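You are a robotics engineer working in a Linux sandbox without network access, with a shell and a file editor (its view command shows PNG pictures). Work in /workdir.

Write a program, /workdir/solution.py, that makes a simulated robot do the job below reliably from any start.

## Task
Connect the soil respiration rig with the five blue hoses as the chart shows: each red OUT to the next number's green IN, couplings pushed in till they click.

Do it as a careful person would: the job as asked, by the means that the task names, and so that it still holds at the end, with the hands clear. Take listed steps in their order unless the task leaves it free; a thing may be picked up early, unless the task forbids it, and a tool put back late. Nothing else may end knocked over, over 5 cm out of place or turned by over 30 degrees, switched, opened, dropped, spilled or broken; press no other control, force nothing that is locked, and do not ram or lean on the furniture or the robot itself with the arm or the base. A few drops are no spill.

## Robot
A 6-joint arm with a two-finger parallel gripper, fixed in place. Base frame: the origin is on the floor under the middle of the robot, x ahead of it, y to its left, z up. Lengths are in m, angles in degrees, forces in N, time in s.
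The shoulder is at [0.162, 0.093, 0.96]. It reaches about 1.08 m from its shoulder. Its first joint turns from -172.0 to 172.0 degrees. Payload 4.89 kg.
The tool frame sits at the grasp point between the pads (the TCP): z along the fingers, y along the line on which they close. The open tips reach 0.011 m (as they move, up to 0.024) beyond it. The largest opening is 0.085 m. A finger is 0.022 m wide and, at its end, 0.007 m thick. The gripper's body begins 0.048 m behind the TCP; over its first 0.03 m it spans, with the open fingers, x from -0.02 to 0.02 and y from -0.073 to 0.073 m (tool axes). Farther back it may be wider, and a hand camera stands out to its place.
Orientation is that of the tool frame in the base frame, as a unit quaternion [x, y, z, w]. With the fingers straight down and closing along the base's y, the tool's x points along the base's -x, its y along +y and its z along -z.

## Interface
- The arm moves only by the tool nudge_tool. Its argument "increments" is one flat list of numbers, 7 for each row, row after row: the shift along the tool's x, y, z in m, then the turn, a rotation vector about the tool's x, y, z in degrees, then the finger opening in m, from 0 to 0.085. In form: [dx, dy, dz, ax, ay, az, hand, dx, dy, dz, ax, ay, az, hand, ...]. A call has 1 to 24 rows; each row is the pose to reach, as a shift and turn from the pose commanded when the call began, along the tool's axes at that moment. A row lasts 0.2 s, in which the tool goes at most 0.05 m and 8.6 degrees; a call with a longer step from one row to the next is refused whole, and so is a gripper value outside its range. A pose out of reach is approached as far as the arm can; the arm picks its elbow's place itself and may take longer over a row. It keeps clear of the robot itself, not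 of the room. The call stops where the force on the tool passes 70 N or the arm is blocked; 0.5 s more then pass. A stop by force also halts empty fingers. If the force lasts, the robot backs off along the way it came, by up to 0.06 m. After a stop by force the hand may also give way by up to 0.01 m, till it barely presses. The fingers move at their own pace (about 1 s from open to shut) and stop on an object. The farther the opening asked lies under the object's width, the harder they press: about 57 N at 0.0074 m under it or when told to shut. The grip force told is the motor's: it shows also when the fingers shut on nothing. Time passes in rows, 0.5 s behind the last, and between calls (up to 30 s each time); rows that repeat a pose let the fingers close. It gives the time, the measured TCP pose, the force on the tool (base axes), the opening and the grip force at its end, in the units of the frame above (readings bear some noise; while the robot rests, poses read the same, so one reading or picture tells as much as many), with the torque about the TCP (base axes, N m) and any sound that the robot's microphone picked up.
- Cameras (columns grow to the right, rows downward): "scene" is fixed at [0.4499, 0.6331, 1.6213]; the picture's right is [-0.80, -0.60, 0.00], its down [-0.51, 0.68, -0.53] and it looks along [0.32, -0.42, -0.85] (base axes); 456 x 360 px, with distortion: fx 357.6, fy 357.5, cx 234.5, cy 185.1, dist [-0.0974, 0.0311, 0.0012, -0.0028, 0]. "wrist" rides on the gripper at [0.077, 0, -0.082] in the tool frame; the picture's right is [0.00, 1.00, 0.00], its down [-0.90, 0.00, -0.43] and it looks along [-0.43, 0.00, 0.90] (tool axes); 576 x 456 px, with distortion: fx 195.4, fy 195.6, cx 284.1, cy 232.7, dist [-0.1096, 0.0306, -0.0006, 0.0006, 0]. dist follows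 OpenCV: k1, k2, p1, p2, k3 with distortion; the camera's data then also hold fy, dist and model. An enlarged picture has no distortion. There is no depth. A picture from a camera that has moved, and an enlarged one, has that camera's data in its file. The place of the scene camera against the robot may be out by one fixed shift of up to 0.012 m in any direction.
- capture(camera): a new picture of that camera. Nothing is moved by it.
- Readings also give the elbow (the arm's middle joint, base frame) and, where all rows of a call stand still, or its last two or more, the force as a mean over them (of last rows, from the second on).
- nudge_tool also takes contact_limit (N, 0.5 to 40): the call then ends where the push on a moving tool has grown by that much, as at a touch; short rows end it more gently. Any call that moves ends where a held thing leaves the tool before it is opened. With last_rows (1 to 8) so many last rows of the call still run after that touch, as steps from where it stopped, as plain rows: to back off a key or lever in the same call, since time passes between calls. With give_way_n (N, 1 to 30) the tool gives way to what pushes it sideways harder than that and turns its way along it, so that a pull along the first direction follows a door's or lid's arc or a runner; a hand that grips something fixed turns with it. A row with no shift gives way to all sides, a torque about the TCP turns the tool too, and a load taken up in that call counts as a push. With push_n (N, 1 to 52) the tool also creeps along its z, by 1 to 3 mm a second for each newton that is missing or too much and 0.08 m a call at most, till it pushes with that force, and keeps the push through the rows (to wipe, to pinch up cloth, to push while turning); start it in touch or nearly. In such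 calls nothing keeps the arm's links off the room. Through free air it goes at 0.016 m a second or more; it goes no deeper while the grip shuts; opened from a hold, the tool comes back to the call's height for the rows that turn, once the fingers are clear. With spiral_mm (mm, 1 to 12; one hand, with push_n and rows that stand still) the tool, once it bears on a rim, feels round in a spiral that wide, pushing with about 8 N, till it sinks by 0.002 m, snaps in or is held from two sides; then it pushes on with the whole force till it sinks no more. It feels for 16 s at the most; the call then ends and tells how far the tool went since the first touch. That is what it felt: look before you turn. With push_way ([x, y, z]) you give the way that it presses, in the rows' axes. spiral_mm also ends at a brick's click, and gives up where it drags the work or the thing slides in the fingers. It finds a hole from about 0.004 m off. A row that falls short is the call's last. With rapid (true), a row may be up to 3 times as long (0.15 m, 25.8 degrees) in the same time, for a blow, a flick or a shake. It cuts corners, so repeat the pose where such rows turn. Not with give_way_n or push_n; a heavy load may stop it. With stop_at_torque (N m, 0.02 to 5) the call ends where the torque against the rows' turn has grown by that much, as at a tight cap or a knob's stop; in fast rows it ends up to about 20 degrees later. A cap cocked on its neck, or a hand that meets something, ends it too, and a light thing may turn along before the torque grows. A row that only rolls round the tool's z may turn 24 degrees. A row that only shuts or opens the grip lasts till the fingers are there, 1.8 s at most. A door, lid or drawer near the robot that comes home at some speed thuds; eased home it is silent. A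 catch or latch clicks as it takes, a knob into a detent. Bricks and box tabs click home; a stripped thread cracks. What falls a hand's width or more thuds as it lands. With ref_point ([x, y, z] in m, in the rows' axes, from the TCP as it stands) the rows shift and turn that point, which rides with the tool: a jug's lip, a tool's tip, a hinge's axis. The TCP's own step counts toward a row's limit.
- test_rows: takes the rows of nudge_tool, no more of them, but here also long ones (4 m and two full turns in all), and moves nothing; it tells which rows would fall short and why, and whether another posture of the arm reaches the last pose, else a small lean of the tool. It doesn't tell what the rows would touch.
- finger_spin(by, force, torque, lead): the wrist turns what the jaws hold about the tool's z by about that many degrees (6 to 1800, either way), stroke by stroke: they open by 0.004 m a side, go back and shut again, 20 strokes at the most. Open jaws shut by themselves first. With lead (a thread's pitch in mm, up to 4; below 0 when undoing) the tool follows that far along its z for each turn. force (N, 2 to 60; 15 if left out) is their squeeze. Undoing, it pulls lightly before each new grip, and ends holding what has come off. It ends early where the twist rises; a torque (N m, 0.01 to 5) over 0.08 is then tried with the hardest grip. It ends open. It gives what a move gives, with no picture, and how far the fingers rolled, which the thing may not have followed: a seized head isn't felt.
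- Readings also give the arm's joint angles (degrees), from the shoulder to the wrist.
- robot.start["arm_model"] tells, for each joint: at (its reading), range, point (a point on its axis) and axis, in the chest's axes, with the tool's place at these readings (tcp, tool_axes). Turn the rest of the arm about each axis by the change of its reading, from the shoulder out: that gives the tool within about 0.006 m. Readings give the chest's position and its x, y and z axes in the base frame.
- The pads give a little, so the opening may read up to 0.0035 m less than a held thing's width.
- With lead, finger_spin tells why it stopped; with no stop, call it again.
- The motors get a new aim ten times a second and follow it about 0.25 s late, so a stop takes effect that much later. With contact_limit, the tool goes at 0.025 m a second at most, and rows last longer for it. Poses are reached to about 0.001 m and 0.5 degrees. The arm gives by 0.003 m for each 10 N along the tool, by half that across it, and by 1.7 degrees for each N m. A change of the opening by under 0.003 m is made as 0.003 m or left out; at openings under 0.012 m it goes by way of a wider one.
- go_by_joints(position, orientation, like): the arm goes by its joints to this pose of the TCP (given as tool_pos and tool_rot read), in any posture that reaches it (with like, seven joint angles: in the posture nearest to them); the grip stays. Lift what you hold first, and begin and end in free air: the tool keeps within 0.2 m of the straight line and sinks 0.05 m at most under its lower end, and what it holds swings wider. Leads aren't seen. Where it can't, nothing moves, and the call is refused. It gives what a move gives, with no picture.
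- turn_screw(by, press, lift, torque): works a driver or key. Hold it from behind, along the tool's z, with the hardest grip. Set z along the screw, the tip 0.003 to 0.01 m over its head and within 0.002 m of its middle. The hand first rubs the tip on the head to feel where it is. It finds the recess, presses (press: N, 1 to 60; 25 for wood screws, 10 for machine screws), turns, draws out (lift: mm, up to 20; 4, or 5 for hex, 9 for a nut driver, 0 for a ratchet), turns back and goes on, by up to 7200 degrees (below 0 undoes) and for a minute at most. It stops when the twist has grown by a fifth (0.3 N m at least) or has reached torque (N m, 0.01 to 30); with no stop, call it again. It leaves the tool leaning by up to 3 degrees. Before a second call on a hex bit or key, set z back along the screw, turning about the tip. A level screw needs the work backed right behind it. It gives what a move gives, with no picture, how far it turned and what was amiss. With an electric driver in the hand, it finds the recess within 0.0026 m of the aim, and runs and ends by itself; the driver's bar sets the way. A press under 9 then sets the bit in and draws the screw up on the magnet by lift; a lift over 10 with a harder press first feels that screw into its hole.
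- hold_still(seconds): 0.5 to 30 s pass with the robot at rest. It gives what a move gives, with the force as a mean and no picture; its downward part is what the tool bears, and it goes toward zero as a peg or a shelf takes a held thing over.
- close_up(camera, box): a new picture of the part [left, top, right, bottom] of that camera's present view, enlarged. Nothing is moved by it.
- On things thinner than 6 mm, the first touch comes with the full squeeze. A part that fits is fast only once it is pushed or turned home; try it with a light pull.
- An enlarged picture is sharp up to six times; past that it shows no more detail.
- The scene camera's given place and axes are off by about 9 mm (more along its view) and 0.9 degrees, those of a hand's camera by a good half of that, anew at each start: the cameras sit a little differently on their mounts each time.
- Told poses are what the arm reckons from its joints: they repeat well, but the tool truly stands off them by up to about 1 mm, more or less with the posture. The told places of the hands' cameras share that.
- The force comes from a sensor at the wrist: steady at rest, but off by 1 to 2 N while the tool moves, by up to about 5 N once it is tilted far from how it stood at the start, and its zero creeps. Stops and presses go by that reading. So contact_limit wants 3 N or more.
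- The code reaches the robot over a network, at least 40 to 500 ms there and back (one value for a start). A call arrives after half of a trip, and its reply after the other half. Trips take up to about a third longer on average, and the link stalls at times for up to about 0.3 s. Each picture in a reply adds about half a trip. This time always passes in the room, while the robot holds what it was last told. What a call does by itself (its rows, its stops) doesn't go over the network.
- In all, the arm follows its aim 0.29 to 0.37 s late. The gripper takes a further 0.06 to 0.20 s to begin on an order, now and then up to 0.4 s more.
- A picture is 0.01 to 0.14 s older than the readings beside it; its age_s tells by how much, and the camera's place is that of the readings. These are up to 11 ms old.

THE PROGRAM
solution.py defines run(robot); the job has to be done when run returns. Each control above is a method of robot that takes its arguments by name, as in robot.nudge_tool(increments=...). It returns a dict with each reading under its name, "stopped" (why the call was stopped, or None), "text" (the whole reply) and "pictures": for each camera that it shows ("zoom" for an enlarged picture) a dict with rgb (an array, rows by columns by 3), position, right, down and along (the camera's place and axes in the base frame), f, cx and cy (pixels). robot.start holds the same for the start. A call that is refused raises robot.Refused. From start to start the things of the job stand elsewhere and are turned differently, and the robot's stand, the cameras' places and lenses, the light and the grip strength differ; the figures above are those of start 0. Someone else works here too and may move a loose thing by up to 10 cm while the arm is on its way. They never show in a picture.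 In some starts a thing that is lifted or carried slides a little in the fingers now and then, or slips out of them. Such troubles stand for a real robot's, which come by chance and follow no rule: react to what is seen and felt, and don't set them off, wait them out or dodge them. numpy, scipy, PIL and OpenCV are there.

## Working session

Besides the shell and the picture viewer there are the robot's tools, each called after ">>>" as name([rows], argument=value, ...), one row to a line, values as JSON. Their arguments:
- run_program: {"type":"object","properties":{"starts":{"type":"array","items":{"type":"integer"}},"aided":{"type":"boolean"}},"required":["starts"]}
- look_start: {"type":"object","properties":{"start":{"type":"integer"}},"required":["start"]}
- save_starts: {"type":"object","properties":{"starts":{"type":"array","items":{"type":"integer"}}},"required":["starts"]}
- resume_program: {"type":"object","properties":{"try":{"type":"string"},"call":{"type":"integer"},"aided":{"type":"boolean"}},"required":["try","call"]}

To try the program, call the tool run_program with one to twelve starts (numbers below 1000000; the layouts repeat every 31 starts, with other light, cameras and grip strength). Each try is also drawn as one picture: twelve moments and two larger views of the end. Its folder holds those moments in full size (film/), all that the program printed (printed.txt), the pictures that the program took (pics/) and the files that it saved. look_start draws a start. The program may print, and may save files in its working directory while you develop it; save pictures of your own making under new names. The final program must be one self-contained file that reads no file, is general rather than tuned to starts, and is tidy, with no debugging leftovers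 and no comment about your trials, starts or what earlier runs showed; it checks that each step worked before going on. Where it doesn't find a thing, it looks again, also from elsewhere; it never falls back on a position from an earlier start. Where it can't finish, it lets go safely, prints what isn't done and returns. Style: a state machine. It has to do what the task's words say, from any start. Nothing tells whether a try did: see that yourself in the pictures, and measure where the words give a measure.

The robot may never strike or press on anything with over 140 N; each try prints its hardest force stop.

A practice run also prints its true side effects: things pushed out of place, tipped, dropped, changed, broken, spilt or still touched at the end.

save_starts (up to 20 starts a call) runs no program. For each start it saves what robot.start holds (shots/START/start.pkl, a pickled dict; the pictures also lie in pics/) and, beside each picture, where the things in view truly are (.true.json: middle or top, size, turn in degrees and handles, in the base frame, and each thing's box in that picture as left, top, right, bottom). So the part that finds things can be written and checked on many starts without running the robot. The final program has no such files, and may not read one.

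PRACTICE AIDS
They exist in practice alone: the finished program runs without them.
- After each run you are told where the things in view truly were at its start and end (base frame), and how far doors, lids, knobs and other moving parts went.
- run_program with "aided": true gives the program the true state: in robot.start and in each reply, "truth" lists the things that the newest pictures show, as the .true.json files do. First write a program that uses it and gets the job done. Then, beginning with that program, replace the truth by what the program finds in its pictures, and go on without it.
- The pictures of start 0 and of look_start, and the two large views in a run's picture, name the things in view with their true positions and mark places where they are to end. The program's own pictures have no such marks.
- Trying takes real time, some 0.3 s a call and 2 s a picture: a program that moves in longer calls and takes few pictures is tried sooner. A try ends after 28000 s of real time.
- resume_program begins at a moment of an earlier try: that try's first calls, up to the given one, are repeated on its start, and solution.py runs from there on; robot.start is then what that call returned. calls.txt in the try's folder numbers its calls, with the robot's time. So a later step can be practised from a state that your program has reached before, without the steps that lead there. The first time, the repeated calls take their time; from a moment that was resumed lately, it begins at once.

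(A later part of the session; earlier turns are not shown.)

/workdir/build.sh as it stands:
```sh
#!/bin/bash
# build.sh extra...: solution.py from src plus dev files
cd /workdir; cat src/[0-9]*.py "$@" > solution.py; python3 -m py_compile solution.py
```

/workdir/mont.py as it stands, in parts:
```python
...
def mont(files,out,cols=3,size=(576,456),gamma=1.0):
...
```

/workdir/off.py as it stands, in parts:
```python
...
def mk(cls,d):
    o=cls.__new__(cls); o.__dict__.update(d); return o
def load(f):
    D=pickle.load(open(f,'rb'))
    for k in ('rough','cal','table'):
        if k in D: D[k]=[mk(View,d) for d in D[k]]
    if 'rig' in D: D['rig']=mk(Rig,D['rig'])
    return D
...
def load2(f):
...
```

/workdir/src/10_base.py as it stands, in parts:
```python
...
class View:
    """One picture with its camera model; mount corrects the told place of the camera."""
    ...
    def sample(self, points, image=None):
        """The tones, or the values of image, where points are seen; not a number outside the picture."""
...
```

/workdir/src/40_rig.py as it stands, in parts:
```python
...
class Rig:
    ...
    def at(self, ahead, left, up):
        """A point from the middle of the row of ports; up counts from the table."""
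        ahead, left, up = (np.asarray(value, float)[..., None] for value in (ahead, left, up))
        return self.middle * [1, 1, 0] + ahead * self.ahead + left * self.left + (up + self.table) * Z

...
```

```bash
cd /workdir && cut -c1-150 runs/028_start2/log.txt | head -60
```

```text
FETCH call 666 t 0
  grasp room -1.4 cost 7.0 belly [ 0.96 -0.2   0.2 ] open 0.036
DRAW_OUT call 672 t 936
  grasp room 3.6 cost 0.5 belly [0.96 0.28 0.01] open 0.036
FETCH call 683 t 962
  grasp room 1.5 cost 3.5 belly [ 0.96 -0.2   0.19] open 0.036
BRING call 688 t 967
  grasp room 1.5 cost 3.5 belly [ 0.96 -0.2   0.19] open 0.036
  close 0.50 [0.74  0.127 0.803] [-0.3 -0.4 -0.1] t20/23
PLUG call 703 t 991
  held 0.33 moved [-0.7 -0.  -0.7] lean 45 err [-0.4  0.   0.8] t0/5
  press 15 5.5  left [-2.  2.  5.]
  spiral [-0.0041, 0.0004, -0.0044]  it sank and bears again, or call 718
  press 24 -0.7  left [-0.  2.  3.]
  wiggle True [-6.9  7.1  1.2]
  press 46 8.0  left [-1.  3.  4.]
CHECK_SEAT call 738 t 1042
  rise 2 OUT 3 5.0 [0.864]
PRESS_HOME call 743 t 1047
  press 52 6.2 click left [4. 2. 4.]
CHECK_SEAT call 762 t 1073
  rise 1 OUT 3 0.0 [0.859]
LAST_LOOK call 763 t 1073
  rise 2 OUT 3 -0.2 [0.859]
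  rise 2 IN 3 0.0 [0.859]
  rise 2 IN 4 -0.2 [0.859]
  rise 2 OUT 4 0.0 [0.859]
  rise 2 OUT 1 -0.2 [0.859]
  rise 2 IN 2 -0.2 [0.859]
  rise 2 OUT 2 -0.2 [0.859]
  rise 2 OUT 5 0.0 [0.859]
  rise 2 IN 5 0.0 [0.859]
  rise 2 IN 6 -0.2 [0.859]
```

View /workdir/runs/028_start2/film.png

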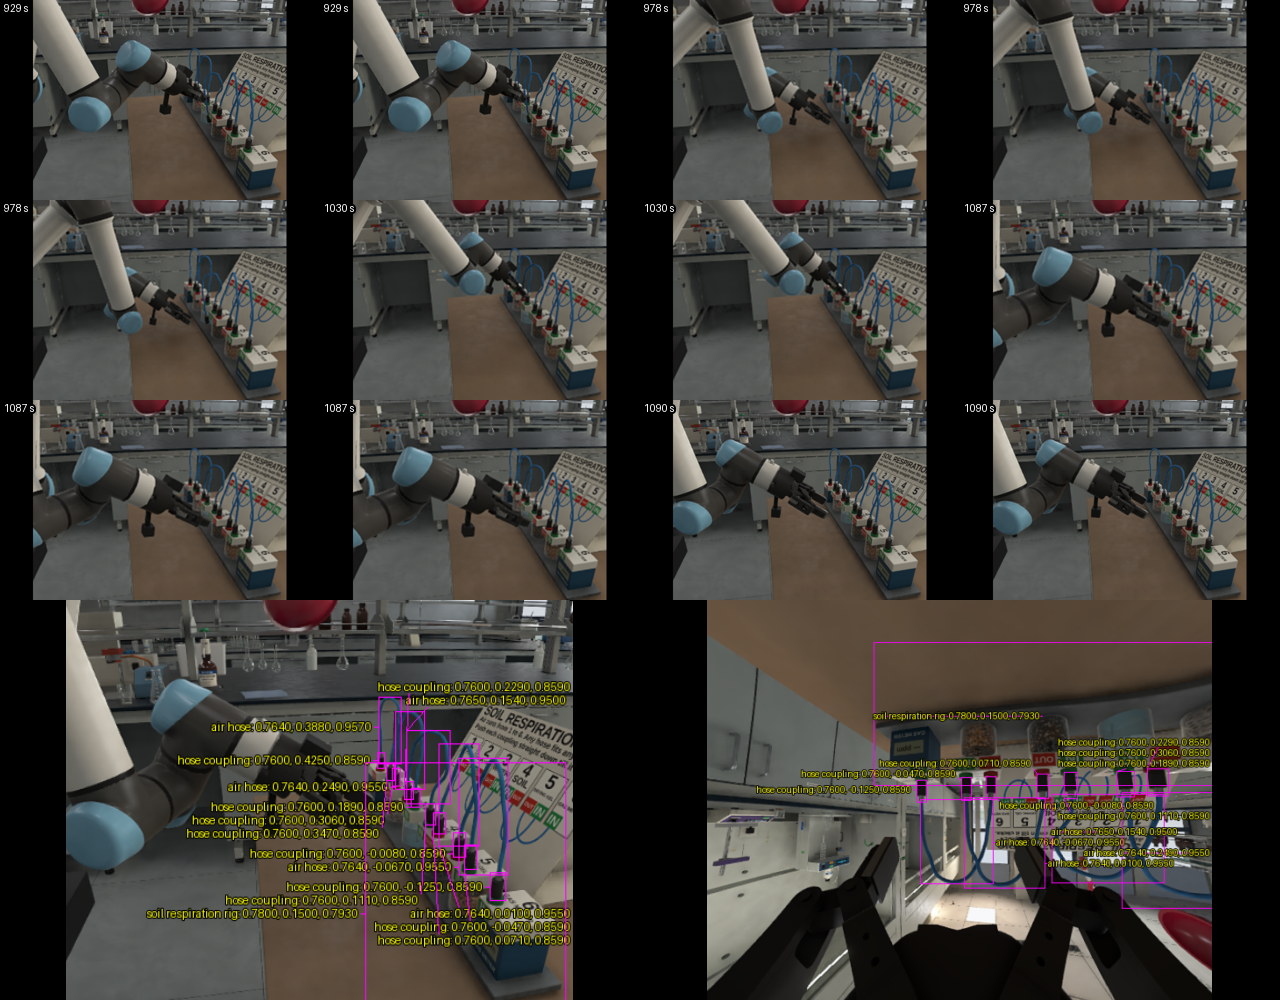

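```bash
cd /workdir && ./build.sh dev.py
```

```text
(no output)
```

>>> run_program(starts=[4,7,8,9,11,12], aided=true)

```text
start 4: the program ran to its end; ended at 904 s after 660 calls; force stops 0; side effects: none; picture: runs/029_start4/film.png
truly, at the start (base frame, m): air hose middle [0.518, 0.404, 0.744]; hose coupling middle [0.582, 0.488, 0.748], turned -57.0 degrees; hose coupling middle [0.62, 0.427, 0.748], turned -57.0 degrees; air hose middle [0.582, 0.271, 0.744]; hose coupling middle [0.643, 0.356, 0.748], turned -56.0 degrees; hose coupling middle [0.684, 0.296, 0.748], turned -56.0 degrees; air hose middle [0.627, 0.172, 0.744]; hose coupling middle [0.717, 0.227, 0.748], turned -79.0 degrees; hose coupling middle [0.731, 0.156, 0.748], turned -79.0 degrees; air hose middle [0.606, 0.055, 0.744]; hose coupling middle [0.704, 0.093, 0.748], turned -89.0 degrees; hose coupling middle [0.705, 0.021, 0.748], turned -89.0 degrees; air hose middle [0.577, -0.072, 0.744]; hose coupling middle [0.676, -0.036, 0.748], turned -90.0 degrees; hose coupling middle [0.676, -0.108, 0.748], turned -90.0 degrees; soil respiration rig middle [0.83, 0.2, 0.793], turned -90.0 degrees
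truly, at the end (base frame, m): air hose middle [0.813, 0.219, 0.955]; hose coupling middle [0.81, 0.161, 0.859], turned 69.0 degrees; hose coupling middle [0.81, 0.279, 0.859], turned 60.0 degrees; air hose middle [0.815, 0.299, 0.955]; hose coupling middle [0.81, 0.239, 0.859], turned 130.0 degrees; hose coupling middle [0.81, 0.357, 0.859], turned 125.0 degrees; air hose middle [0.814, 0.061, 0.955]; hose coupling middle [0.81, 0.003, 0.859], turned 72.0 degrees; hose coupling middle [0.81, 0.121, 0.859], turned 52.0 degrees; air hose middle [0.814, -0.018, 0.955]; hose coupling middle [0.81, -0.075, 0.859], turned 60.0 degrees; hose coupling middle [0.81, 0.043, 0.859], turned 46.0 degrees; air hose middle [0.814, 0.438, 0.957]; hose coupling middle [0.81, 0.397, 0.859], turned 127.0 degrees; hose coupling middle [0.81, 0.475, 0.859], turned 131.0 degrees; soil respiration rig middle [0.83, 0.2, 0.793], turned -90.0 degrees
spirals 3 presses 0 home 10

start 7: the program ran to its end; ended at 957 s after 648 calls; force stops 0; side effects: none; picture: runs/029_start7/film.png
truly, at the start (base frame, m): air hose middle [0.633, 0.571, 0.744]; hose coupling middle [0.738, 0.572, 0.748], turned -109.0 degrees; hose coupling middle [0.715, 0.504, 0.748], turned -109.0 degrees; air hose middle [0.632, 0.366, 0.744]; hose coupling middle [0.734, 0.39, 0.748], turned -97.0 degrees; hose coupling middle [0.726, 0.319, 0.748], turned -96.0 degrees; air hose middle [0.611, 0.151, 0.744]; hose coupling middle [0.704, 0.2, 0.748], turned -83.0 degrees; hose coupling middle [0.714, 0.128, 0.748], turned -82.0 degrees; air hose middle [0.564, 0.089, 0.747]; hose coupling middle [0.653, 0.051, 0.749], turned -133.0 degrees; hose coupling middle [0.638, 0.018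, 0.748], turned -116.0 degrees; air hose middle [0.6, -0.131, 0.744]; hose coupling middle [0.687, -0.073, 0.748], turned -76.0 degrees; hose coupling middle [0.705, -0.143, 0.748], turned -76.0 degrees
truly, at the end (base frame, m): air hose middle [0.814, 0.438, 0.957]; hose coupling middle [0.81, 0.397, 0.859], turned 143.0 degrees; hose coupling middle [0.81, 0.475, 0.859], turned 127.0 degrees; air hose middle [0.814, 0.061, 0.955]; hose coupling middle [0.81, 0.003, 0.859], turned 63.0 degrees; hose coupling middle [0.81, 0.121, 0.859], turned 49.0 degrees; air hose middle [0.813, 0.218, 0.955]; hose coupling middle [0.81, 0.161, 0.859], turned 54.0 degrees; hose coupling middle [0.81, 0.279, 0.859], turned 62.0 degrees; air hose middle [0.815, 0.298, 0.955]; hose coupling middle [0.81, 0.239, 0.859], turned 120.0 degrees; hose coupling middle [0.81, 0.356, 0.859], turned 144.0 degrees; air hose middle [0.814, -0.018, 0.955]; hose coupling middle [0.81, -0.075, 0.859], turned 62.0 degrees; hose coupling middle [0.81, 0.043, 0.859], turned 49.0 degrees; soil respiration rig middle [0.83, 0.2, 0.793], turned -90.0 degrees
spirals 2 presses 0 home 10

start 8: the program ran to its end; ended at 1051 s after 693 calls; force stops 0; side effects: none; picture: runs/029_start8/film.png
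truly, at the start (base frame, m): air hose middle [0.566, 0.605, 0.744]; hose coupling middle [0.67, 0.622, 0.748], turned -101.0 degrees; hose coupling middle [0.656, 0.551, 0.748], turned -101.0 degrees; air hose middle [0.556, 0.453, 0.744]; hose coupling middle [0.659, 0.435, 0.748], turned -120.0 degrees; hose coupling middle [0.623, 0.373, 0.748], turned -120.0 degrees; air hose middle [0.601, 0.345, 0.747]; hose coupling middle [0.697, 0.375, 0.748], turned -89.0 degrees; hose coupling middle [0.698, 0.303, 0.749], turned -88.0 degrees; air hose middle [0.594, 0.152, 0.744]; hose coupling middle [0.68, 0.211, 0.748], turned -76.0 degrees; hose coupling middle [0.698, 0.141, 0.748], turned -76.0 degrees; air hose middle [0.533, -0.014, 0.744]; hose coupling middle [0.609, 0.058, 0.748], turned -67.0 degrees; hose coupling middle [0.638, -0.008, 0.748], turned -67.0 degrees
truly, at the end (base frame, m): air hose middle [0.815, 0.4, 0.955]; hose coupling middle [0.81, 0.339, 0.859], turned 133.0 degrees; hose coupling middle [0.81, 0.456, 0.859], turned 128.0 degrees; air hose middle [0.811, 0.319, 0.955]; hose coupling middle [0.81, 0.261, 0.859], turned 45.0 degrees; hose coupling middle [0.81, 0.379, 0.859], turned 67.0 degrees; air hose middle [0.802, 0.158, 0.953]; hose coupling middle [0.81, 0.103, 0.859], turned 38.0 degrees; hose coupling middle [0.81, 0.22, 0.859], turned 42.0 degrees; air hose middle [0.814, 0.082, 0.955]; hose coupling middle [0.81, 0.025, 0.859], turned 63.0 degrees; hose coupling middle [0.81, 0.142, 0.859], turned 49.0 degrees; air hose middle [0.814, 0.538, 0.957]; hose coupling middle [0.81, 0.497, 0.859], turned 140.0 degrees; hose coupling middle [0.81, 0.575, 0.859], turned 111.0 degrees; soil respiration rig middle [0.83,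 0.3, 0.793], turned -90.0 degrees
spirals 5 presses 1 home 10

start 9: the program ran to its end; ended at 1013 s after 667 calls; force stops 0; side effects: none; picture: runs/029_start9/film.png
truly, at the start (base frame, m): air hose middle [0.646, 0.435, 0.744]; hose coupling middle [0.751, 0.438, 0.748], turned -108.0 degrees; hose coupling middle [0.729, 0.37, 0.748], turned -108.0 degrees; air hose middle [0.729, 0.218, 0.744]; hose coupling middle [0.821, 0.268, 0.748], turned -82.0 degrees; hose coupling middle [0.831, 0.197, 0.748], turned -82.0 degrees; air hose middle [0.715, 0.1, 0.744]; hose coupling middle [0.807, 0.15, 0.748], turned -82.0 degrees; hose coupling middle [0.818, 0.079, 0.748], turned -82.0 degrees; air hose middle [0.709, -0.011, 0.744]; hose coupling middle [0.812, 0.007, 0.748], turned -100.0 degrees; hose coupling middle [0.8, -0.064, 0.748], turned -100.0 degrees; air hose middle [0.676, -0.11, 0.744]; hose coupling middle [0.781, -0.116, 0.748], turned -113.0 degrees; hose coupling middle [0.753, -0.182, 0.748], turned -113.0 degrees
truly, at the end (base frame, m): air hose middle [0.914, 0.337, 0.957]; hose coupling middle [0.91, 0.297, 0.859], turned 127.0 degrees; hose coupling middle [0.91, 0.375, 0.859], turned 118.0 degrees; air hose middle [0.912, 0.117, 0.955]; hose coupling middle [0.91, 0.061, 0.859], turned 59.0 degrees; hose coupling middle [0.91, 0.178, 0.859], turned 57.0 degrees; air hose middle [0.914, -0.118, 0.955]; hose coupling middle [0.91, -0.175, 0.859], turned 49.0 degrees; hose coupling middle [0.91, -0.058, 0.859], turned 48.0 degrees; air hose middle [0.913, -0.04, 0.955]; hose coupling middle [0.91, -0.097, 0.859], turned 46.0 degrees; hose coupling middle [0.91, 0.02, 0.859], turned 45.0 degrees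; air hose middle [0.916, 0.201, 0.955]; hose coupling middle [0.91, 0.139, 0.859], turned 147.0 degrees; hose coupling middle [0.91, 0.256, 0.859], turned 123.0 degrees; soil respiration rig middle [0.93, 0.1, 0.793], turned -90.0 degrees
spirals 5 presses 0 home 10

start 11: the program ran to its end; ended at 1035 s after 667 calls; force stops 0; side effects: none; picture: runs/029_start11/film.png
truly, at the start (base frame, m): air hose middle [0.576, 0.512, 0.744]; hose coupling middle [0.679, 0.491, 0.748], turned -121.0 degrees; hose coupling middle [0.642, 0.43, 0.748], turned -121.0 degrees; air hose middle [0.558, 0.325, 0.744]; hose coupling middle [0.656, 0.361, 0.748], turned -90.0 degrees; hose coupling middle [0.656, 0.289, 0.748], turned -90.0 degrees; air hose middle [0.569, 0.163, 0.744]; hose coupling middle [0.656, 0.221, 0.748], turned -77.0 degrees; hose coupling middle [0.673, 0.151, 0.748], turned -77.0 degrees; air hose middle [0.54, 0.078, 0.744]; hose coupling middle [0.64, 0.11, 0.748], turned -92.0 degrees; hose coupling middle [0.637, 0.038, 0.748], turned -92.0 degrees; air hose middle [0.531, -0.072, 0.744]; hose coupling middle [0.628, -0.034, 0.748], turned -89.0 degrees; hose coupling middle [0.63, -0.106, 0.748], turned -88.0 degrees; soil respiration rig middle [0.78, 0.2, 0.793], turned -90.0 degrees
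truly, at the end (base frame, m): air hose middle [0.764, -0.018, 0.955]; hose coupling middle [0.76, -0.075, 0.859], turned 49.0 degrees; hose coupling middle [0.76, 0.042, 0.859], turned 50.0 degrees; air hose middle [0.765, 0.3, 0.955]; hose coupling middle [0.76, 0.239, 0.859], turned 141.0 degrees; hose coupling middle [0.76, 0.356, 0.859], turned 136.0 degrees; air hose middle [0.761, 0.218, 0.955]; hose coupling middle [0.759, 0.161, 0.859], turned 49.0 degrees; hose coupling middle [0.76, 0.278, 0.859], turned 62.0 degrees; air hose middle [0.764, 0.06, 0.955]; hose coupling middle [0.76, 0.003, 0.859], turned 58.0 degrees; hose coupling middle [0.76, 0.121, 0.859], turned 52.0 degrees; air hose middle [0.764, 0.437, 0.957]; hose coupling middle [0.76, 0.397, 0.859], turned 122.0 degrees; hose coupling middle [0.76, 0.475, 0.859], turned 126.0 degrees; soil respiration rig middle [0.78, 0.2, 0.793], turned -90.0 degrees
spirals 5 presses 0 home 10

start 12: the program ran to its end; ended at 1035 s after 675 calls; force stops 0; side effects: none; picture: runs/029_start12/film.png
truly, at the start (base frame, m): air hose middle [0.524, 0.517, 0.744]; hose coupling middle [0.627, 0.496, 0.748], turned -121.0 degrees; hose coupling middle [0.589, 0.434, 0.748], turned -121.0 degrees; air hose middle [0.466, 0.22, 0.747]; hose coupling middle [0.554, 0.278, 0.748], turned -76.0 degrees; hose coupling middle [0.568, 0.211, 0.749], turned -75.0 degrees; air hose middle [0.545, 0.193, 0.744]; hose coupling middle [0.647, 0.218, 0.748], turned -96.0 degrees; hose coupling middle [0.64, 0.147, 0.748], turned -96.0 degrees; air hose middle [0.534, 0.101, 0.744]; hose coupling middle [0.638, 0.091, 0.748], turned -115.0 degrees; hose coupling middle [0.608, 0.026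, 0.748], turned -115.0 degrees; air hose middle [0.493, -0.041, 0.744]; hose coupling middle [0.598, -0.041, 0.748], turned -110.0 degrees; hose coupling middle [0.573, -0.109, 0.748], turned -110.0 degrees; soil respiration rig middle [0.78, 0.2, 0.793], turned -90.0 degrees
truly, at the end (base frame, m): air hose middle [0.763, 0.437, 0.957]; hose coupling middle [0.76, 0.397, 0.859], turned 135.0 degrees; hose coupling middle [0.76, 0.475, 0.859], turned 121.0 degrees; air hose middle [0.764, 0.3, 0.955]; hose coupling middle [0.76, 0.239, 0.859], turned 141.0 degrees; hose coupling middle [0.76, 0.357, 0.859], turned 123.0 degrees; air hose middle [0.765, 0.222, 0.955]; hose coupling middle [0.76, 0.161, 0.859], turned 116.0 degrees; hose coupling middle [0.76, 0.279, 0.859], turned 115.0 degrees; air hose middle [0.764, 0.061, 0.955]; hose coupling middle [0.76, 0.003, 0.859], turned 64.0 degrees; hose coupling middle [0.76, 0.121, 0.859], turned 51.0 degrees; air hose middle [0.764, -0.017, 0.955]; hose coupling middle [0.76, -0.074, 0.859], turned 51.0 degrees; hose coupling middle [0.76, 0.043, 0.859], turned 49.0 degrees; soil respiration rig middle [0.78, 0.2, 0.793], turned -90.0 degrees
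PICK: the arm stopped in row 6: the held thing left the tool
spirals 2 presses 0 home 10
```

```bash
cd /workdir && for s in 4 7 8 9 11 12; do echo "== $s"; grep -h "free end" runs/029_start$s/log.txt | tr -d '\n'; echo; grep -h "wiggle" runs/029_start$s/log.txt | awk '{printf "%s%s%s%s ",$2=="True"?"":"FALSE",$3,$4,$5}'; echo; grep -h "grasp room" runs/029_start$s/log.txt | awk '{printf "%s ",$3}'; echo; grep -h "press 46" runs/029_start$s/log.txt | awk '{printf "%s%s ",$3,$4=="click"?"":"!"}'; echo; grep -h "  held" runs/029_start$s/log.txt | sed 's/.*held \([0-9.]*\).*lean \([0-9]*\).*t0\/\([0-9]*\)/\1:\2:\3/' | tr '\n' ' '; echo; done; grep -n -B6 -A25 "held thing left" runs/029_start12/log.txt | cut -c1-140
```

```text
== 4
  free end [  4.  53. -63.] 0.52  free end [  3.  55. -64.] 0.36  free end [  2. -60. -69.] 0.34  free end [  1. -58. -67.] 0.40  free end [  2. -59. -70.] 0.51
[-7.94.50. [-7.26.31.5] [-5.16.22. [-6.6.4-0.4] [-6.49.72.3] [-5.66.31.2] [-8.75.9-0. [-5.76.51.3] [-6.88.1.6] [-5.6.21. 
9.9 9.9 7.1 7.1 10.5 10.5 10.5 10.5 5.0 5.0 
0.3 2.4 2.9 3.4 3.6 3.3 3.4 3.7 3.1 4.0 
0.51:55:2 0.44:55:2 0.43:45:3 0.49:55:2 0.41:55:2 0.39:45:2 0.49:55:2 0.42:55:2 0.49:45:3 0.53:55:2 0.48:55:2 0.41:45:2 0.45:55:2 0.46:55:2 0.41:45:1 
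== 7
  free end [  3. -57. -66.] 0.37  free end [  4. -56. -65.] 0.47  free end [  6.  56. -66.] 0.41  free end [ 14.  54. -65.] 0.46  free end [  5. -58. -68.] 0.37
[-7.38.70.9] [-5.47.11. [-7.98.41.5] [-7.14.4-1.1] [-7.75.10.1] [-5.87.20.7] [-6.15.50.1] [-6.46.81.8] [-9.44.8-2. [-5.66.1.5] 
7.7 7.7 9.4 9.4 9.8 9.8 6.1 6.1 3.1 3.1 
2.7 4.3 2.5 3.6 2.2 3.7 2.3 7.2 2.6 4.0 
0.46:55:1 0.43:55:1 0.38:45:2 0.54:55:1 0.44:55:0 0.38:45:3 0.56:55:1 0.43:55:1 0.48:45:1 0.47:55:0 0.42:55:0 0.43:45:2 0.44:55:1 0.37:55:1 0.37:45:3 
== 8
  free end [  6.  55. -63.] 0.51  free end [ -3.  55. -61.] 0.32  free end [  7. -56. -66.] 0.44  free end [ -4. -59. -81.] 0.42  free end [ 12. -54. -65.] 0.51
[-7.15.-0.4] [-5.48.12.7] [-7.75.7-0.2] [-6.15.-1.2] [-8.56.71.3] [-4.48.11.4] [-9.79.50.9] [-5.6.91.2] [-9.6.6-0. [-6.78.1.1] 
10.8 10.8 7.2 7.2 7.1 7.1 15.4 15.4 1.7 1.7 
0.5 2.7 2.0 2.6 3.0 2.5 1.2 5.3 3.0 7.0! 
0.57:55:1 0.41:55:1 0.41:45:3 0.46:55:1 0.42:55:1 0.44:45:2 0.55:55:1 0.42:55:1 0.45:45:3 0.52:55:1 0.43:55:0 0.44:45:3 0.49:55:1 0.49:55:1 0.42:45:3 
== 9
  free end [  4.  54. -64.] 0.42  free end [  3. -59. -67.] 0.39  free end [  8.  56. -69.] 0.42  free end [ -8. -57. -65.] 0.35  free end [ -1. -61. -70.] 0.46
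[-5.87.1.3] [-7.15.81.6] [-7.75.80.2] [-5.66.62.3] [-8.55.5-1.2] [-5.95.3-0.4] [-7.97.50.3] [-6.26.0.2] [-6.46.0.1] [-6.92.7-2. 
9.0 9.0 9.9 9.9 4.6 4.6 13.7 13.7 4.0 4.0 
1.8 3.6 3.2 2.6 -2.3 2.9 1.9 3.4 4.2 3.3 
0.54:55:0 0.47:55:0 0.44:45:1 0.49:55:1 0.44:55:1 0.48:45:2 0.48:55:4 0.43:55:4 0.46:45:3 0.45:55:3 0.44:55:3 0.35:45:3 0.45:55:3 0.41:55:2 0.40:45:2 
== 11
  free end [  4.  54. -63.] 0.56  free end [ -3.  56. -65.] 0.39  free end [  9. -56. -65.] 0.49  free end [  7. -58. -67.] 0.40  free end [ 10. -57. -66.] 0.50
[-5.27.41.5] [-6.65.71.3] [-7.17.21.8] [-6.16.71. [-8.75.5-0.7] [-5.16.91.4] [-7.88.30.9] [-7.75.91.1] [-8.47.71.1] [-7.85.51.4] 
7.7 7.7 9.7 9.7 8.5 8.5 10.3 10.3 4.5 4.5 
-3.7 2.4 1.4 3.0 2.9 3.5 1.2 3.2 1.3 3.9 
0.50:55:3 0.41:55:3 0.40:45:3 0.50:55:5 0.40:55:5 0.39:45:3 0.46:55:1 0.41:55:1 0.40:45:3 0.51:55:2 0.46:55:1 0.45:45:1 0.51:55:3 0.42:55:2 0.43:45:3 
== 12
  free end [ 12. -61. -71.] 0.32  free end [  7. -56. -65.] 0.44  free end [  4.  56. -66.] 0.35  free end [ -3.  57. -67.] 0.34  free end [  4.  56. -65.] 0.41
[-8.36.50.1] [-6.86.2-1. [-9.18.4-0.8] [-5.57.82.1] [-5.77.30.9] [-7.14.8-1. [-6.6.7-0.3] [-6.86.70.1] [-7.15.70.8] [-7.6.81. 
12.2 12.2 8.5 8.5 9.0 9.0 10.9 10.9 8.3 8.3 
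3.1 4.0 2.0 3.9 1.4 4.5 1.9 2.8 3.1 2.8 
0.49:55:1 0.42:55:1 0.43:45:3 0.48:55:1 0.43:55:1 0.39:45:3 0.50:55:2 0.40:55:2 0.46:45:3 0.49:55:2 0.42:55:1 0.39:45:2 0.54:55:2 0.42:55:1 0.39:45:3 
54-CHECK_SEAT call 265 t 402
55-  rise 1 IN 5 0.0 [0.859]
56-SURVEY call 266 t 402
57-  table 6 burden [-6, -8, 6, 6, -6, -8]
58-PICK call 279 t 416
59-  close 0.45 [0.591 0.434 0.747] [ 1.7  0.1 -0.8] t91/90
60:PICK: the arm stopped in row 6: the held thing left the tool
61-RECOVER call 292 t 447
62-SURVEY call 295 t 452
63-  table 6 burden [-8, -6, -8, 6, 6, -6]
64-PICK call 308 t 467
65-  close 0.45 [0.628 0.495 0.748] [ 1.3 -0.6 -0. ] t91/90
66-TURN_UP call 321 t 499
67-  held 0.50 moved [-1.2 -0.  -0.9] lean 55 err [ 0.4 -0.4  0.4] t0/2
68-CHOOSE_PORT call 327 t 513
69-  free end [  4.  56. -66.] 0.35
70-PLUG call 335 t 526
71-  held 0.40 moved [-0. -0.  0.] lean 55 err [ 0.2 -0.1  0.2] t0/2
72-  press 15 5.4  left [1. 1. 4.]
73-  spiral [0.0001, 0.0008, -0.004]  it sank and bears again, or call 350
74-  press 24 -1.9  left [0. 2. 4.]
75-  wiggle True [-5.7  7.3  0.9]
76-  press 46 1.4 click left [-3.  2.  5.]
77-CHECK_SEAT call 368 t 579
78-  rise 1 IN 2 0.0 [0.859]
79-FETCH call 369 t 579
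80-  grasp room 9.0 cost 0.5 belly [0.94 0.3  0.18] open 0.036
81-BRING call 375 t 587
82-  grasp room 9.0 cost 0.5 belly [0.94 0.3  0.18] open 0.036
83-  close 0.62 [0.723 0.436 0.796] [ 1.3 -0.3  0.2] t15/17
84-PLUG call 390 t 612
85-  held 0.46 moved [ 0. -0. -0.] lean 45 err [1.4 0.  0. ] t0/3
```

```bash
cd /workdir && ls runs/029_start4/pics | head -30 | tr '\n' ' '; cat mont.py
```

```text
000_scene.json 000_scene.png 000_wrist.json 000_wrist.png 001_wrist.json 001_wrist.png 004_zoom.json 004_zoom.png 005_zoom.json 005_zoom.png 006_zoom.json 006_zoom.png 009_zoom.json 009_zoom.png 010_zoom.json 010_zoom.png 011_zoom.json 011_zoom.png 013_zoom.json 013_zoom.png 014_zoom.json 014_zoom.png 017_zoom.json 017_zoom.png 018_zoom.json 018_zoom.png 020_zoom.json 020_zoom.png 021_zoom.json 021_zoom.png #!/usr/bin/env python3
import sys,cv2,numpy as np,os
def mont(files,out,cols=3,size=(576,456),gamma=1.0):
    ims=[]
    for f in files:
        i=cv2.imread(f) if isinstance(f,str) else f
        s=min(size[0]/i.shape[1],size[1]/i.shape[0])
        i=cv2.resize(i,None,fx=s,fy=s,interpolation=cv2.INTER_AREA if s<1 else cv2.INTER_CUBIC)
        if gamma!=1: i=(255*(i/255.)**gamma).astype(np.uint8)
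        c=np.zeros((size[1],size[0],3),np.uint8); c[:min(i.shape[0],size[1]),:min(i.shape[1],size[0])]=i[:size[1],:size[0]]
        if isinstance(f,str): cv2.putText(c,os.path.basename(f)[:-4],(4,16),0,0.55,(0,255,255),1,cv2.LINE_AA)
        ims.append(c)
    while len(ims)%cols: ims.append(np.zeros_like(ims[0]))
    cv2.imwrite(out,np.vstack([np.hstack(ims[i:i+cols]) for i in range(0,len(ims),cols)]))
if __name__=='__main__':
    cols=int(os.environ.get('C',3)); w=int(os.environ.get('W',576))
    mont(sys.argv[1:],os.environ.get('O','/workdir/pics/m.png'),cols,(w,int(w*456/576)),float(os.environ.get('G',1)))
```

```bash
cd /workdir && cat > t11.py <<'EOF'
from off import *
import json,sys
ims=[]
for d in sys.argv[1:]:
    L=load2(d+'/d.pkl'); rig=mk(Rig,[l for l in L if l['kind']=='table'][0]['rig'])
    V=[]
    for f in sorted(glob.glob(d+'/pics/*_zoom.json'))[6:20]:
        j=json.load(open(f)); j['rgb']=cv2.imread(f[:-4]+'png')[...,::-1]
        if 'f' not in j: j['f']=j['fx']
        V.append(View(j))
    a,b=np.meshgrid(np.arange(0.06,-0.025,-0.0005),np.arange(0.35,-0.35,-0.0005),indexing='ij')
    P=rig.at(a,b,0.097); S=np.array([v.sample(P,v.rgb.astype(np.float32)) for v in V[:8]])
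    im=np.full(S.shape[1:],np.nan)
    for s in S[[0,1,6,7,2,3,4,5]]: im=np.where(np.isnan(im),s,im)
    im=np.ascontiguousarray(np.nan_to_num(im)[::2,::2,::-1].astype(np.uint8)); cv2.putText(im,d.split('start')[1],(2,15),0,0.5,(0,255,255),1); ims.append(im)
mont(ims,'pics/m.png',2,(700,86),0.8)
EOF
python3 t11.py runs/029_start* runs/026_start* runs/021_start17 runs/021_start10
```

```text
(no output)
```

View /workdir/pics/m.png

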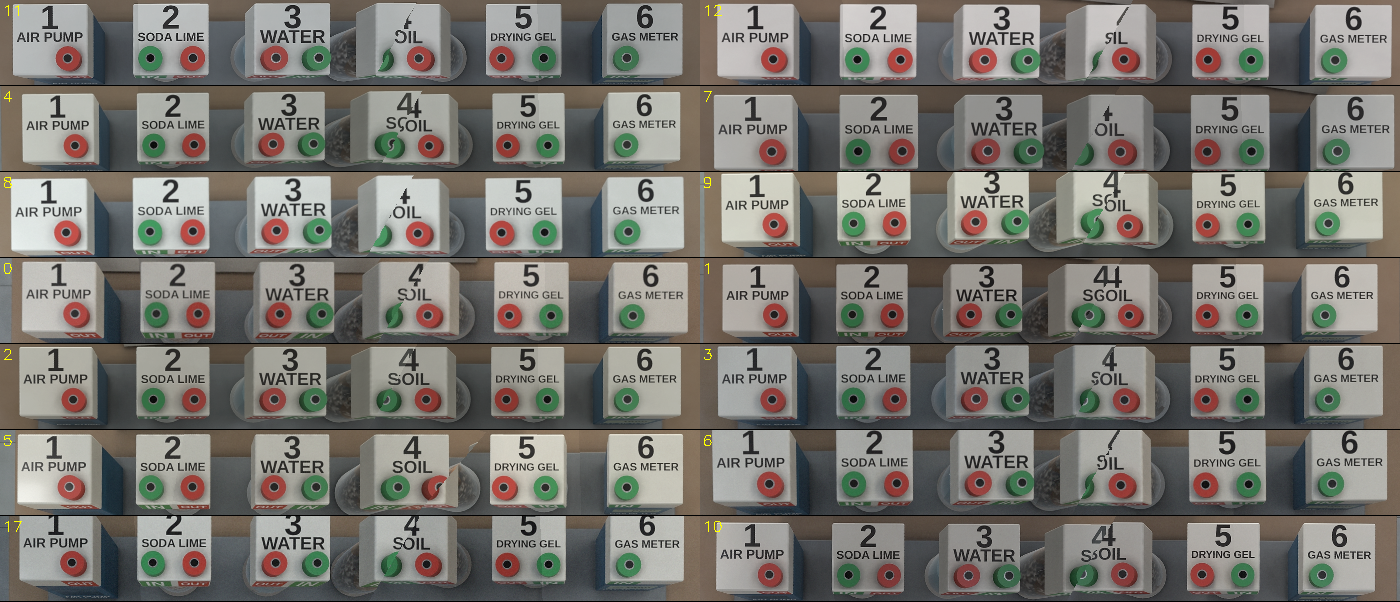

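>>> run_program(starts=[13,14,15,16,18,19], aided=true)

```text
start 13: the program ran to its end; ended at 1215 s after 660 calls; force stops 0; side effects: none; picture: runs/030_start13/film.png
truly, at the start (base frame, m): air hose middle [0.687, 0.494, 0.744]; hose coupling middle [0.791, 0.484, 0.748], turned -116.0 degrees; hose coupling middle [0.76, 0.419, 0.748], turned -116.0 degrees; air hose middle [0.67, 0.266, 0.747]; hose coupling middle [0.763, 0.301, 0.748], turned -87.0 degrees; hose coupling middle [0.768, 0.27, 0.749], turned -70.0 degrees; air hose middle [0.695, 0.185, 0.744]; hose coupling middle [0.795, 0.154, 0.748], turned -127.0 degrees; hose coupling middle [0.752, 0.097, 0.748], turned -127.0 degrees; air hose middle [0.712, 0.028, 0.744]; hose coupling middle [0.817, 0.019, 0.748], turned -115.0 degrees; hose coupling middle [0.786, -0.047, 0.748], turned -115.0 degrees; air hose middle [0.621, -0.164, 0.744]; hose coupling middle [0.688, -0.084, 0.748], turned -60.0 degrees; hose coupling middle [0.725, -0.146, 0.748], turned -60.0 degrees
truly, at the end (base frame, m): air hose middle [0.916, 0.25, 0.955]; hose coupling middle [0.91, 0.189, 0.859], turned 139.0 degrees; hose coupling middle [0.91, 0.307, 0.859], turned 116.0 degrees; air hose middle [0.914, 0.011, 0.955]; hose coupling middle [0.91, -0.047, 0.859], turned 80.0 degrees; hose coupling middle [0.91, 0.071, 0.859], turned 68.0 degrees; air hose middle [0.911, 0.169, 0.956]; hose coupling middle [0.91, 0.111, 0.859], turned 44.0 degrees; hose coupling middle [0.91, 0.229, 0.86], turned 67.0 degrees; air hose middle [0.914, -0.068, 0.956]; hose coupling middle [0.91, -0.125, 0.859], turned 51.0 degrees; hose coupling middle [0.91, -0.008, 0.86], turned 51.0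 degrees; air hose middle [0.914, 0.388, 0.957]; hose coupling middle [0.91, 0.347, 0.859], turned 128.0 degrees; hose coupling middle [0.91, 0.425, 0.859], turned 129.0 degrees; soil respiration rig middle [0.93, 0.15, 0.793], turned -90.0 degrees
spirals 3 presses 0 home 10

start 14: the program ran to its end; ended at 896 s after 646 calls; force stops 0; side effects: none; picture: runs/030_start14/film.png
truly, at the start (base frame, m): air hose middle [0.527, 0.347, 0.744]; hose coupling middle [0.63, 0.367, 0.748], turned -99.0 degrees; hose coupling middle [0.618, 0.296, 0.748], turned -99.0 degrees; air hose middle [0.528, 0.21, 0.744]; hose coupling middle [0.633, 0.215, 0.748], turned -107.0 degrees; hose coupling middle [0.612, 0.147, 0.748], turned -106.0 degrees; air hose middle [0.595, 0.123, 0.744]; hose coupling middle [0.691, 0.165, 0.748], turned -86.0 degrees; hose coupling middle [0.695, 0.094, 0.748], turned -86.0 degrees; air hose middle [0.617, 0.014, 0.744]; hose coupling middle [0.714, 0.053, 0.748], turned -88.0 degrees; hose coupling middle [0.717, -0.019, 0.748], turned -88.0 degrees; air hose middle [0.525, -0.082, 0.744]; hose coupling middle [0.629, -0.07, 0.748], turned -103.0 degrees; hose coupling middle [0.613, -0.14, 0.748], turned -103.0 degrees; soil respiration rig middle [0.83, 0.15, 0.793], turned -90.0 degrees
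truly, at the end (base frame, m): air hose middle [0.814, 0.387, 0.957]; hose coupling middle [0.81, 0.347, 0.859], turned 129.0 degrees; hose coupling middle [0.81, 0.425, 0.859], turned 116.0 degrees; air hose middle [0.815, 0.171, 0.955]; hose coupling middle [0.81, 0.111, 0.859], turned 115.0 degrees; hose coupling middle [0.81, 0.229, 0.859], turned 99.0 degrees; air hose middle [0.814, 0.01, 0.955]; hose coupling middle [0.81, -0.047, 0.859], turned 62.0 degrees; hose coupling middle [0.81, 0.07, 0.859], turned 62.0 degrees; air hose middle [0.814, -0.068, 0.955]; hose coupling middle [0.81, -0.125, 0.859], turned 55.0 degrees; hose coupling middle [0.81, -0.008, 0.859], turned 42.0 degrees; air hose middle [0.814, 0.249, 0.955]; hose coupling middle [0.81, 0.189, 0.859], turned 124.0 degrees; hose coupling middle [0.81, 0.306, 0.859], turned 125.0 degrees; soil respiration rig middle [0.83, 0.15, 0.793], turned -90.0 degrees
spirals 4 presses 0 home 10

start 15: the program ran to its end; ended at 985 s after 647 calls; force stops 0; side effects: none; picture: runs/030_start15/film.png
truly, at the start (base frame, m): air hose middle [0.663, 0.462, 0.744]; hose coupling middle [0.765, 0.485, 0.748], turned -97.0 degrees; hose coupling middle [0.756, 0.413, 0.748], turned -97.0 degrees; air hose middle [0.664, 0.359, 0.744]; hose coupling middle [0.768, 0.372, 0.748], turned -103.0 degrees; hose coupling middle [0.752, 0.302, 0.748], turned -103.0 degrees; air hose middle [0.681, 0.156, 0.744]; hose coupling middle [0.771, 0.21, 0.748], turned -79.0 degrees; hose coupling middle [0.785, 0.14, 0.748], turned -79.0 degrees; air hose middle [0.673, -0.044, 0.744]; hose coupling middle [0.764, 0.008, 0.748], turned -80.0 degrees; hose coupling middle [0.777,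 -0.063, 0.748], turned -80.0 degrees; air hose middle [0.616, -0.185, 0.744]; hose coupling middle [0.676, -0.099, 0.748], turned -55.0 degrees; hose coupling middle [0.718, -0.158, 0.748], turned -55.0 degrees
truly, at the end (base frame, m): air hose middle [0.864, 0.387, 0.957]; hose coupling middle [0.86, 0.347, 0.859], turned 117.0 degrees; hose coupling middle [0.86, 0.425, 0.859], turned 118.0 degrees; air hose middle [0.866, 0.246, 0.955]; hose coupling middle [0.86, 0.189, 0.859], turned 64.0 degrees; hose coupling middle [0.86, 0.306, 0.859], turned 64.0 degrees; air hose middle [0.864, 0.168, 0.955]; hose coupling middle [0.86, 0.111, 0.859], turned 48.0 degrees; hose coupling middle [0.86, 0.228, 0.859], turned 43.0 degrees; air hose middle [0.865, 0.01, 0.955]; hose coupling middle [0.86, -0.047, 0.859], turned 72.0 degrees; hose coupling middle [0.86, 0.07, 0.859], turned 40.0 degrees; air hose middle [0.864, -0.068, 0.955]; hose coupling middle [0.86, -0.125, 0.859], turned 63.0 degrees; hose coupling middle [0.86, -0.008, 0.859], turned 49.0 degrees; soil respiration rig middle [0.88, 0.15, 0.793], turned -90.0 degrees
spirals 1 presses 0 home 10

start 16: the program ran to its end; ended at 1190 s after 701 calls; force stops 0; side effects: none; picture: runs/030_start16/film.png
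truly, at the start (base frame, m): air hose middle [0.605, 0.491, 0.744]; hose coupling middle [0.699, 0.538, 0.748], turned -83.0 degrees; hose coupling middle [0.707, 0.467, 0.748], turned -83.0 degrees; air hose middle [0.605, 0.31, 0.744]; hose coupling middle [0.693, 0.366, 0.748], turned -78.0 degrees; hose coupling middle [0.709, 0.296, 0.748], turned -78.0 degrees; air hose middle [0.579, 0.212, 0.744]; hose coupling middle [0.681, 0.237, 0.748], turned -96.0 degrees; hose coupling middle [0.673, 0.165, 0.748], turned -96.0 degrees; air hose middle [0.59, 0.101, 0.744]; hose coupling middle [0.694, 0.112, 0.748], turned -104.0 degrees; hose coupling middle [0.677, 0.042, 0.748], turned -104.0 degrees; air hose middle [0.62, -0.095, 0.744]; hose coupling middle [0.723, -0.073, 0.748], turned -98.0 degrees; hose coupling middle [0.713, -0.144, 0.748], turned -98.0 degrees; soil respiration rig middle [0.83, 0.2, 0.793], turned -90.0 degrees
truly, at the end (base frame, m): air hose middle [0.814, 0.438, 0.957]; hose coupling middle [0.81, 0.397, 0.859], turned 135.0 degrees; hose coupling middle [0.81, 0.475, 0.859], turned 133.0 degrees; air hose middle [0.814, 0.061, 0.955]; hose coupling middle [0.81, 0.003, 0.859], turned 71.0 degrees; hose coupling middle [0.81, 0.121, 0.859], turned 67.0 degrees; air hose middle [0.814, 0.299, 0.955]; hose coupling middle [0.81, 0.239, 0.859], turned 134.0 degrees; hose coupling middle [0.81, 0.357, 0.859], turned 128.0 degrees; air hose middle [0.814, 0.221, 0.955]; hose coupling middle [0.81, 0.161, 0.859], turned 128.0 degrees; hose coupling middle [0.81, 0.279, 0.859], turned 113.0 degrees; air hose middle [0.814, -0.017, 0.955]; hose coupling middle [0.81, -0.075, 0.859], turned 58.0 degrees; hose coupling middle [0.81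, 0.043, 0.859], turned 56.0 degrees; soil respiration rig middle [0.83, 0.2, 0.793], turned -90.0 degrees
PICK: the arm stopped in row 7: the held thing left the tool
spirals 1 presses 1 home 10

start 18: the program ran to its end; ended at 864 s after 653 calls; force stops 0; side effects: none; picture: runs/030_start18/film.png
truly, at the start (base frame, m): air hose middle [0.649, 0.441, 0.744]; hose coupling middle [0.754, 0.436, 0.748], turned -113.0 degrees; hose coupling middle [0.726, 0.369, 0.748], turned -113.0 degrees; air hose middle [0.678, 0.296, 0.744]; hose coupling middle [0.783, 0.292, 0.748], turned -112.0 degrees; hose coupling middle [0.756, 0.226, 0.748], turned -112.0 degrees; air hose middle [0.735, 0.178, 0.744]; hose coupling middle [0.836, 0.213, 0.748], turned -94.0 degrees; hose coupling middle [0.831, 0.142, 0.748], turned -94.0 degrees; air hose middle [0.679, -0.069, 0.744]; hose coupling middle [0.732, 0.021, 0.748], turned -50.0 degrees; hose coupling middle [0.778, -0.034, 0.748], turned -50.0 degrees; air hose middle [0.699, -0.181, 0.744]; hose coupling middle [0.785, -0.121, 0.748], turned -75.0 degrees; hose coupling middle [0.804, -0.19, 0.748], turned -75.0 degrees
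truly, at the end (base frame, m): air hose middle [0.915, -0.067, 0.955]; hose coupling middle [0.91, -0.125, 0.859], turned 73.0 degrees; hose coupling middle [0.91, -0.008, 0.859], turned 51.0 degrees; air hose middle [0.914, 0.388, 0.957]; hose coupling middle [0.91, 0.347, 0.859], turned 132.0 degrees; hose coupling middle [0.91, 0.425, 0.859], turned 133.0 degrees; air hose middle [0.914, 0.254, 0.955]; hose coupling middle [0.91, 0.189, 0.859], turned 115.0 degrees; hose coupling middle [0.91, 0.307, 0.859], turned 126.0 degrees; air hose middle [0.914, 0.01, 0.955]; hose coupling middle [0.91, -0.047, 0.859], turned 61.0 degrees; hose coupling middle [0.91, 0.07, 0.859], turned 47.0 degrees; air hose middle [0.91, 0.169, 0.955]; hose coupling middle [0.91, 0.111, 0.859], turned 66.0 degrees; hose coupling middle [0.91, 0.228, 0.859], turned 62.0 degrees; soil respiration rig middle [0.93, 0.15, 0.793], turned -90.0 degrees
spirals 2 presses 0 home 10

start 19: the program ran to its end; ended at 1097 s after 764 calls; force stops 0; side effects: none; picture: runs/030_start19/film.png
truly, at the start (base frame, m): air hose middle [0.687, 0.47, 0.744]; hose coupling middle [0.788, 0.445, 0.748], turned -124.0 degrees; hose coupling middle [0.748, 0.385, 0.748], turned -124.0 degrees; air hose middle [0.644, 0.223, 0.744]; hose coupling middle [0.736, 0.275, 0.748], turned -80.0 degrees; hose coupling middle [0.748, 0.204, 0.748], turned -80.0 degrees; air hose middle [0.686, 0.107, 0.744]; hose coupling middle [0.788, 0.132, 0.748], turned -96.0 degrees; hose coupling middle [0.78, 0.061, 0.748], turned -96.0 degrees; air hose middle [0.709, -0.055, 0.744]; hose coupling middle [0.806, -0.016, 0.748], turned -88.0 degrees; hose coupling middle [0.808,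 -0.088, 0.748], turned -88.0 degrees; air hose middle [0.604, -0.073, 0.744]; hose coupling middle [0.702, -0.038, 0.749], turned -91.0 degrees; hose coupling middle [0.702, -0.113, 0.748], turned -93.0 degrees
truly, at the end (base frame, m): air hose middle [0.914, -0.118, 0.955]; hose coupling middle [0.91, -0.175, 0.859], turned 61.0 degrees; hose coupling middle [0.91, -0.057, 0.859], turned 48.0 degrees; air hose middle [0.914, -0.04, 0.955]; hose coupling middle [0.91, -0.097, 0.859], turned 57.0 degrees; hose coupling middle [0.91, 0.021, 0.859], turned 45.0 degrees; air hose middle [0.914, 0.338, 0.957]; hose coupling middle [0.91, 0.297, 0.859], turned 138.0 degrees; hose coupling middle [0.91, 0.375, 0.859], turned 107.0 degrees; air hose middle [0.911, 0.119, 0.955]; hose coupling middle [0.91, 0.061, 0.859], turned 45.0 degrees; hose coupling middle [0.91, 0.179, 0.859], turned 68.0 degrees; air hose middle [0.914, 0.2, 0.955]; hose coupling middle [0.91, 0.14, 0.859], turned 140.0 degrees; hose coupling middle [0.91, 0.257, 0.859], turned 135.0 degrees; soil respiration rig middle [0.93, 0.1, 0.793], turned -90.0 degrees
spirals 2 presses 4 home 10
```

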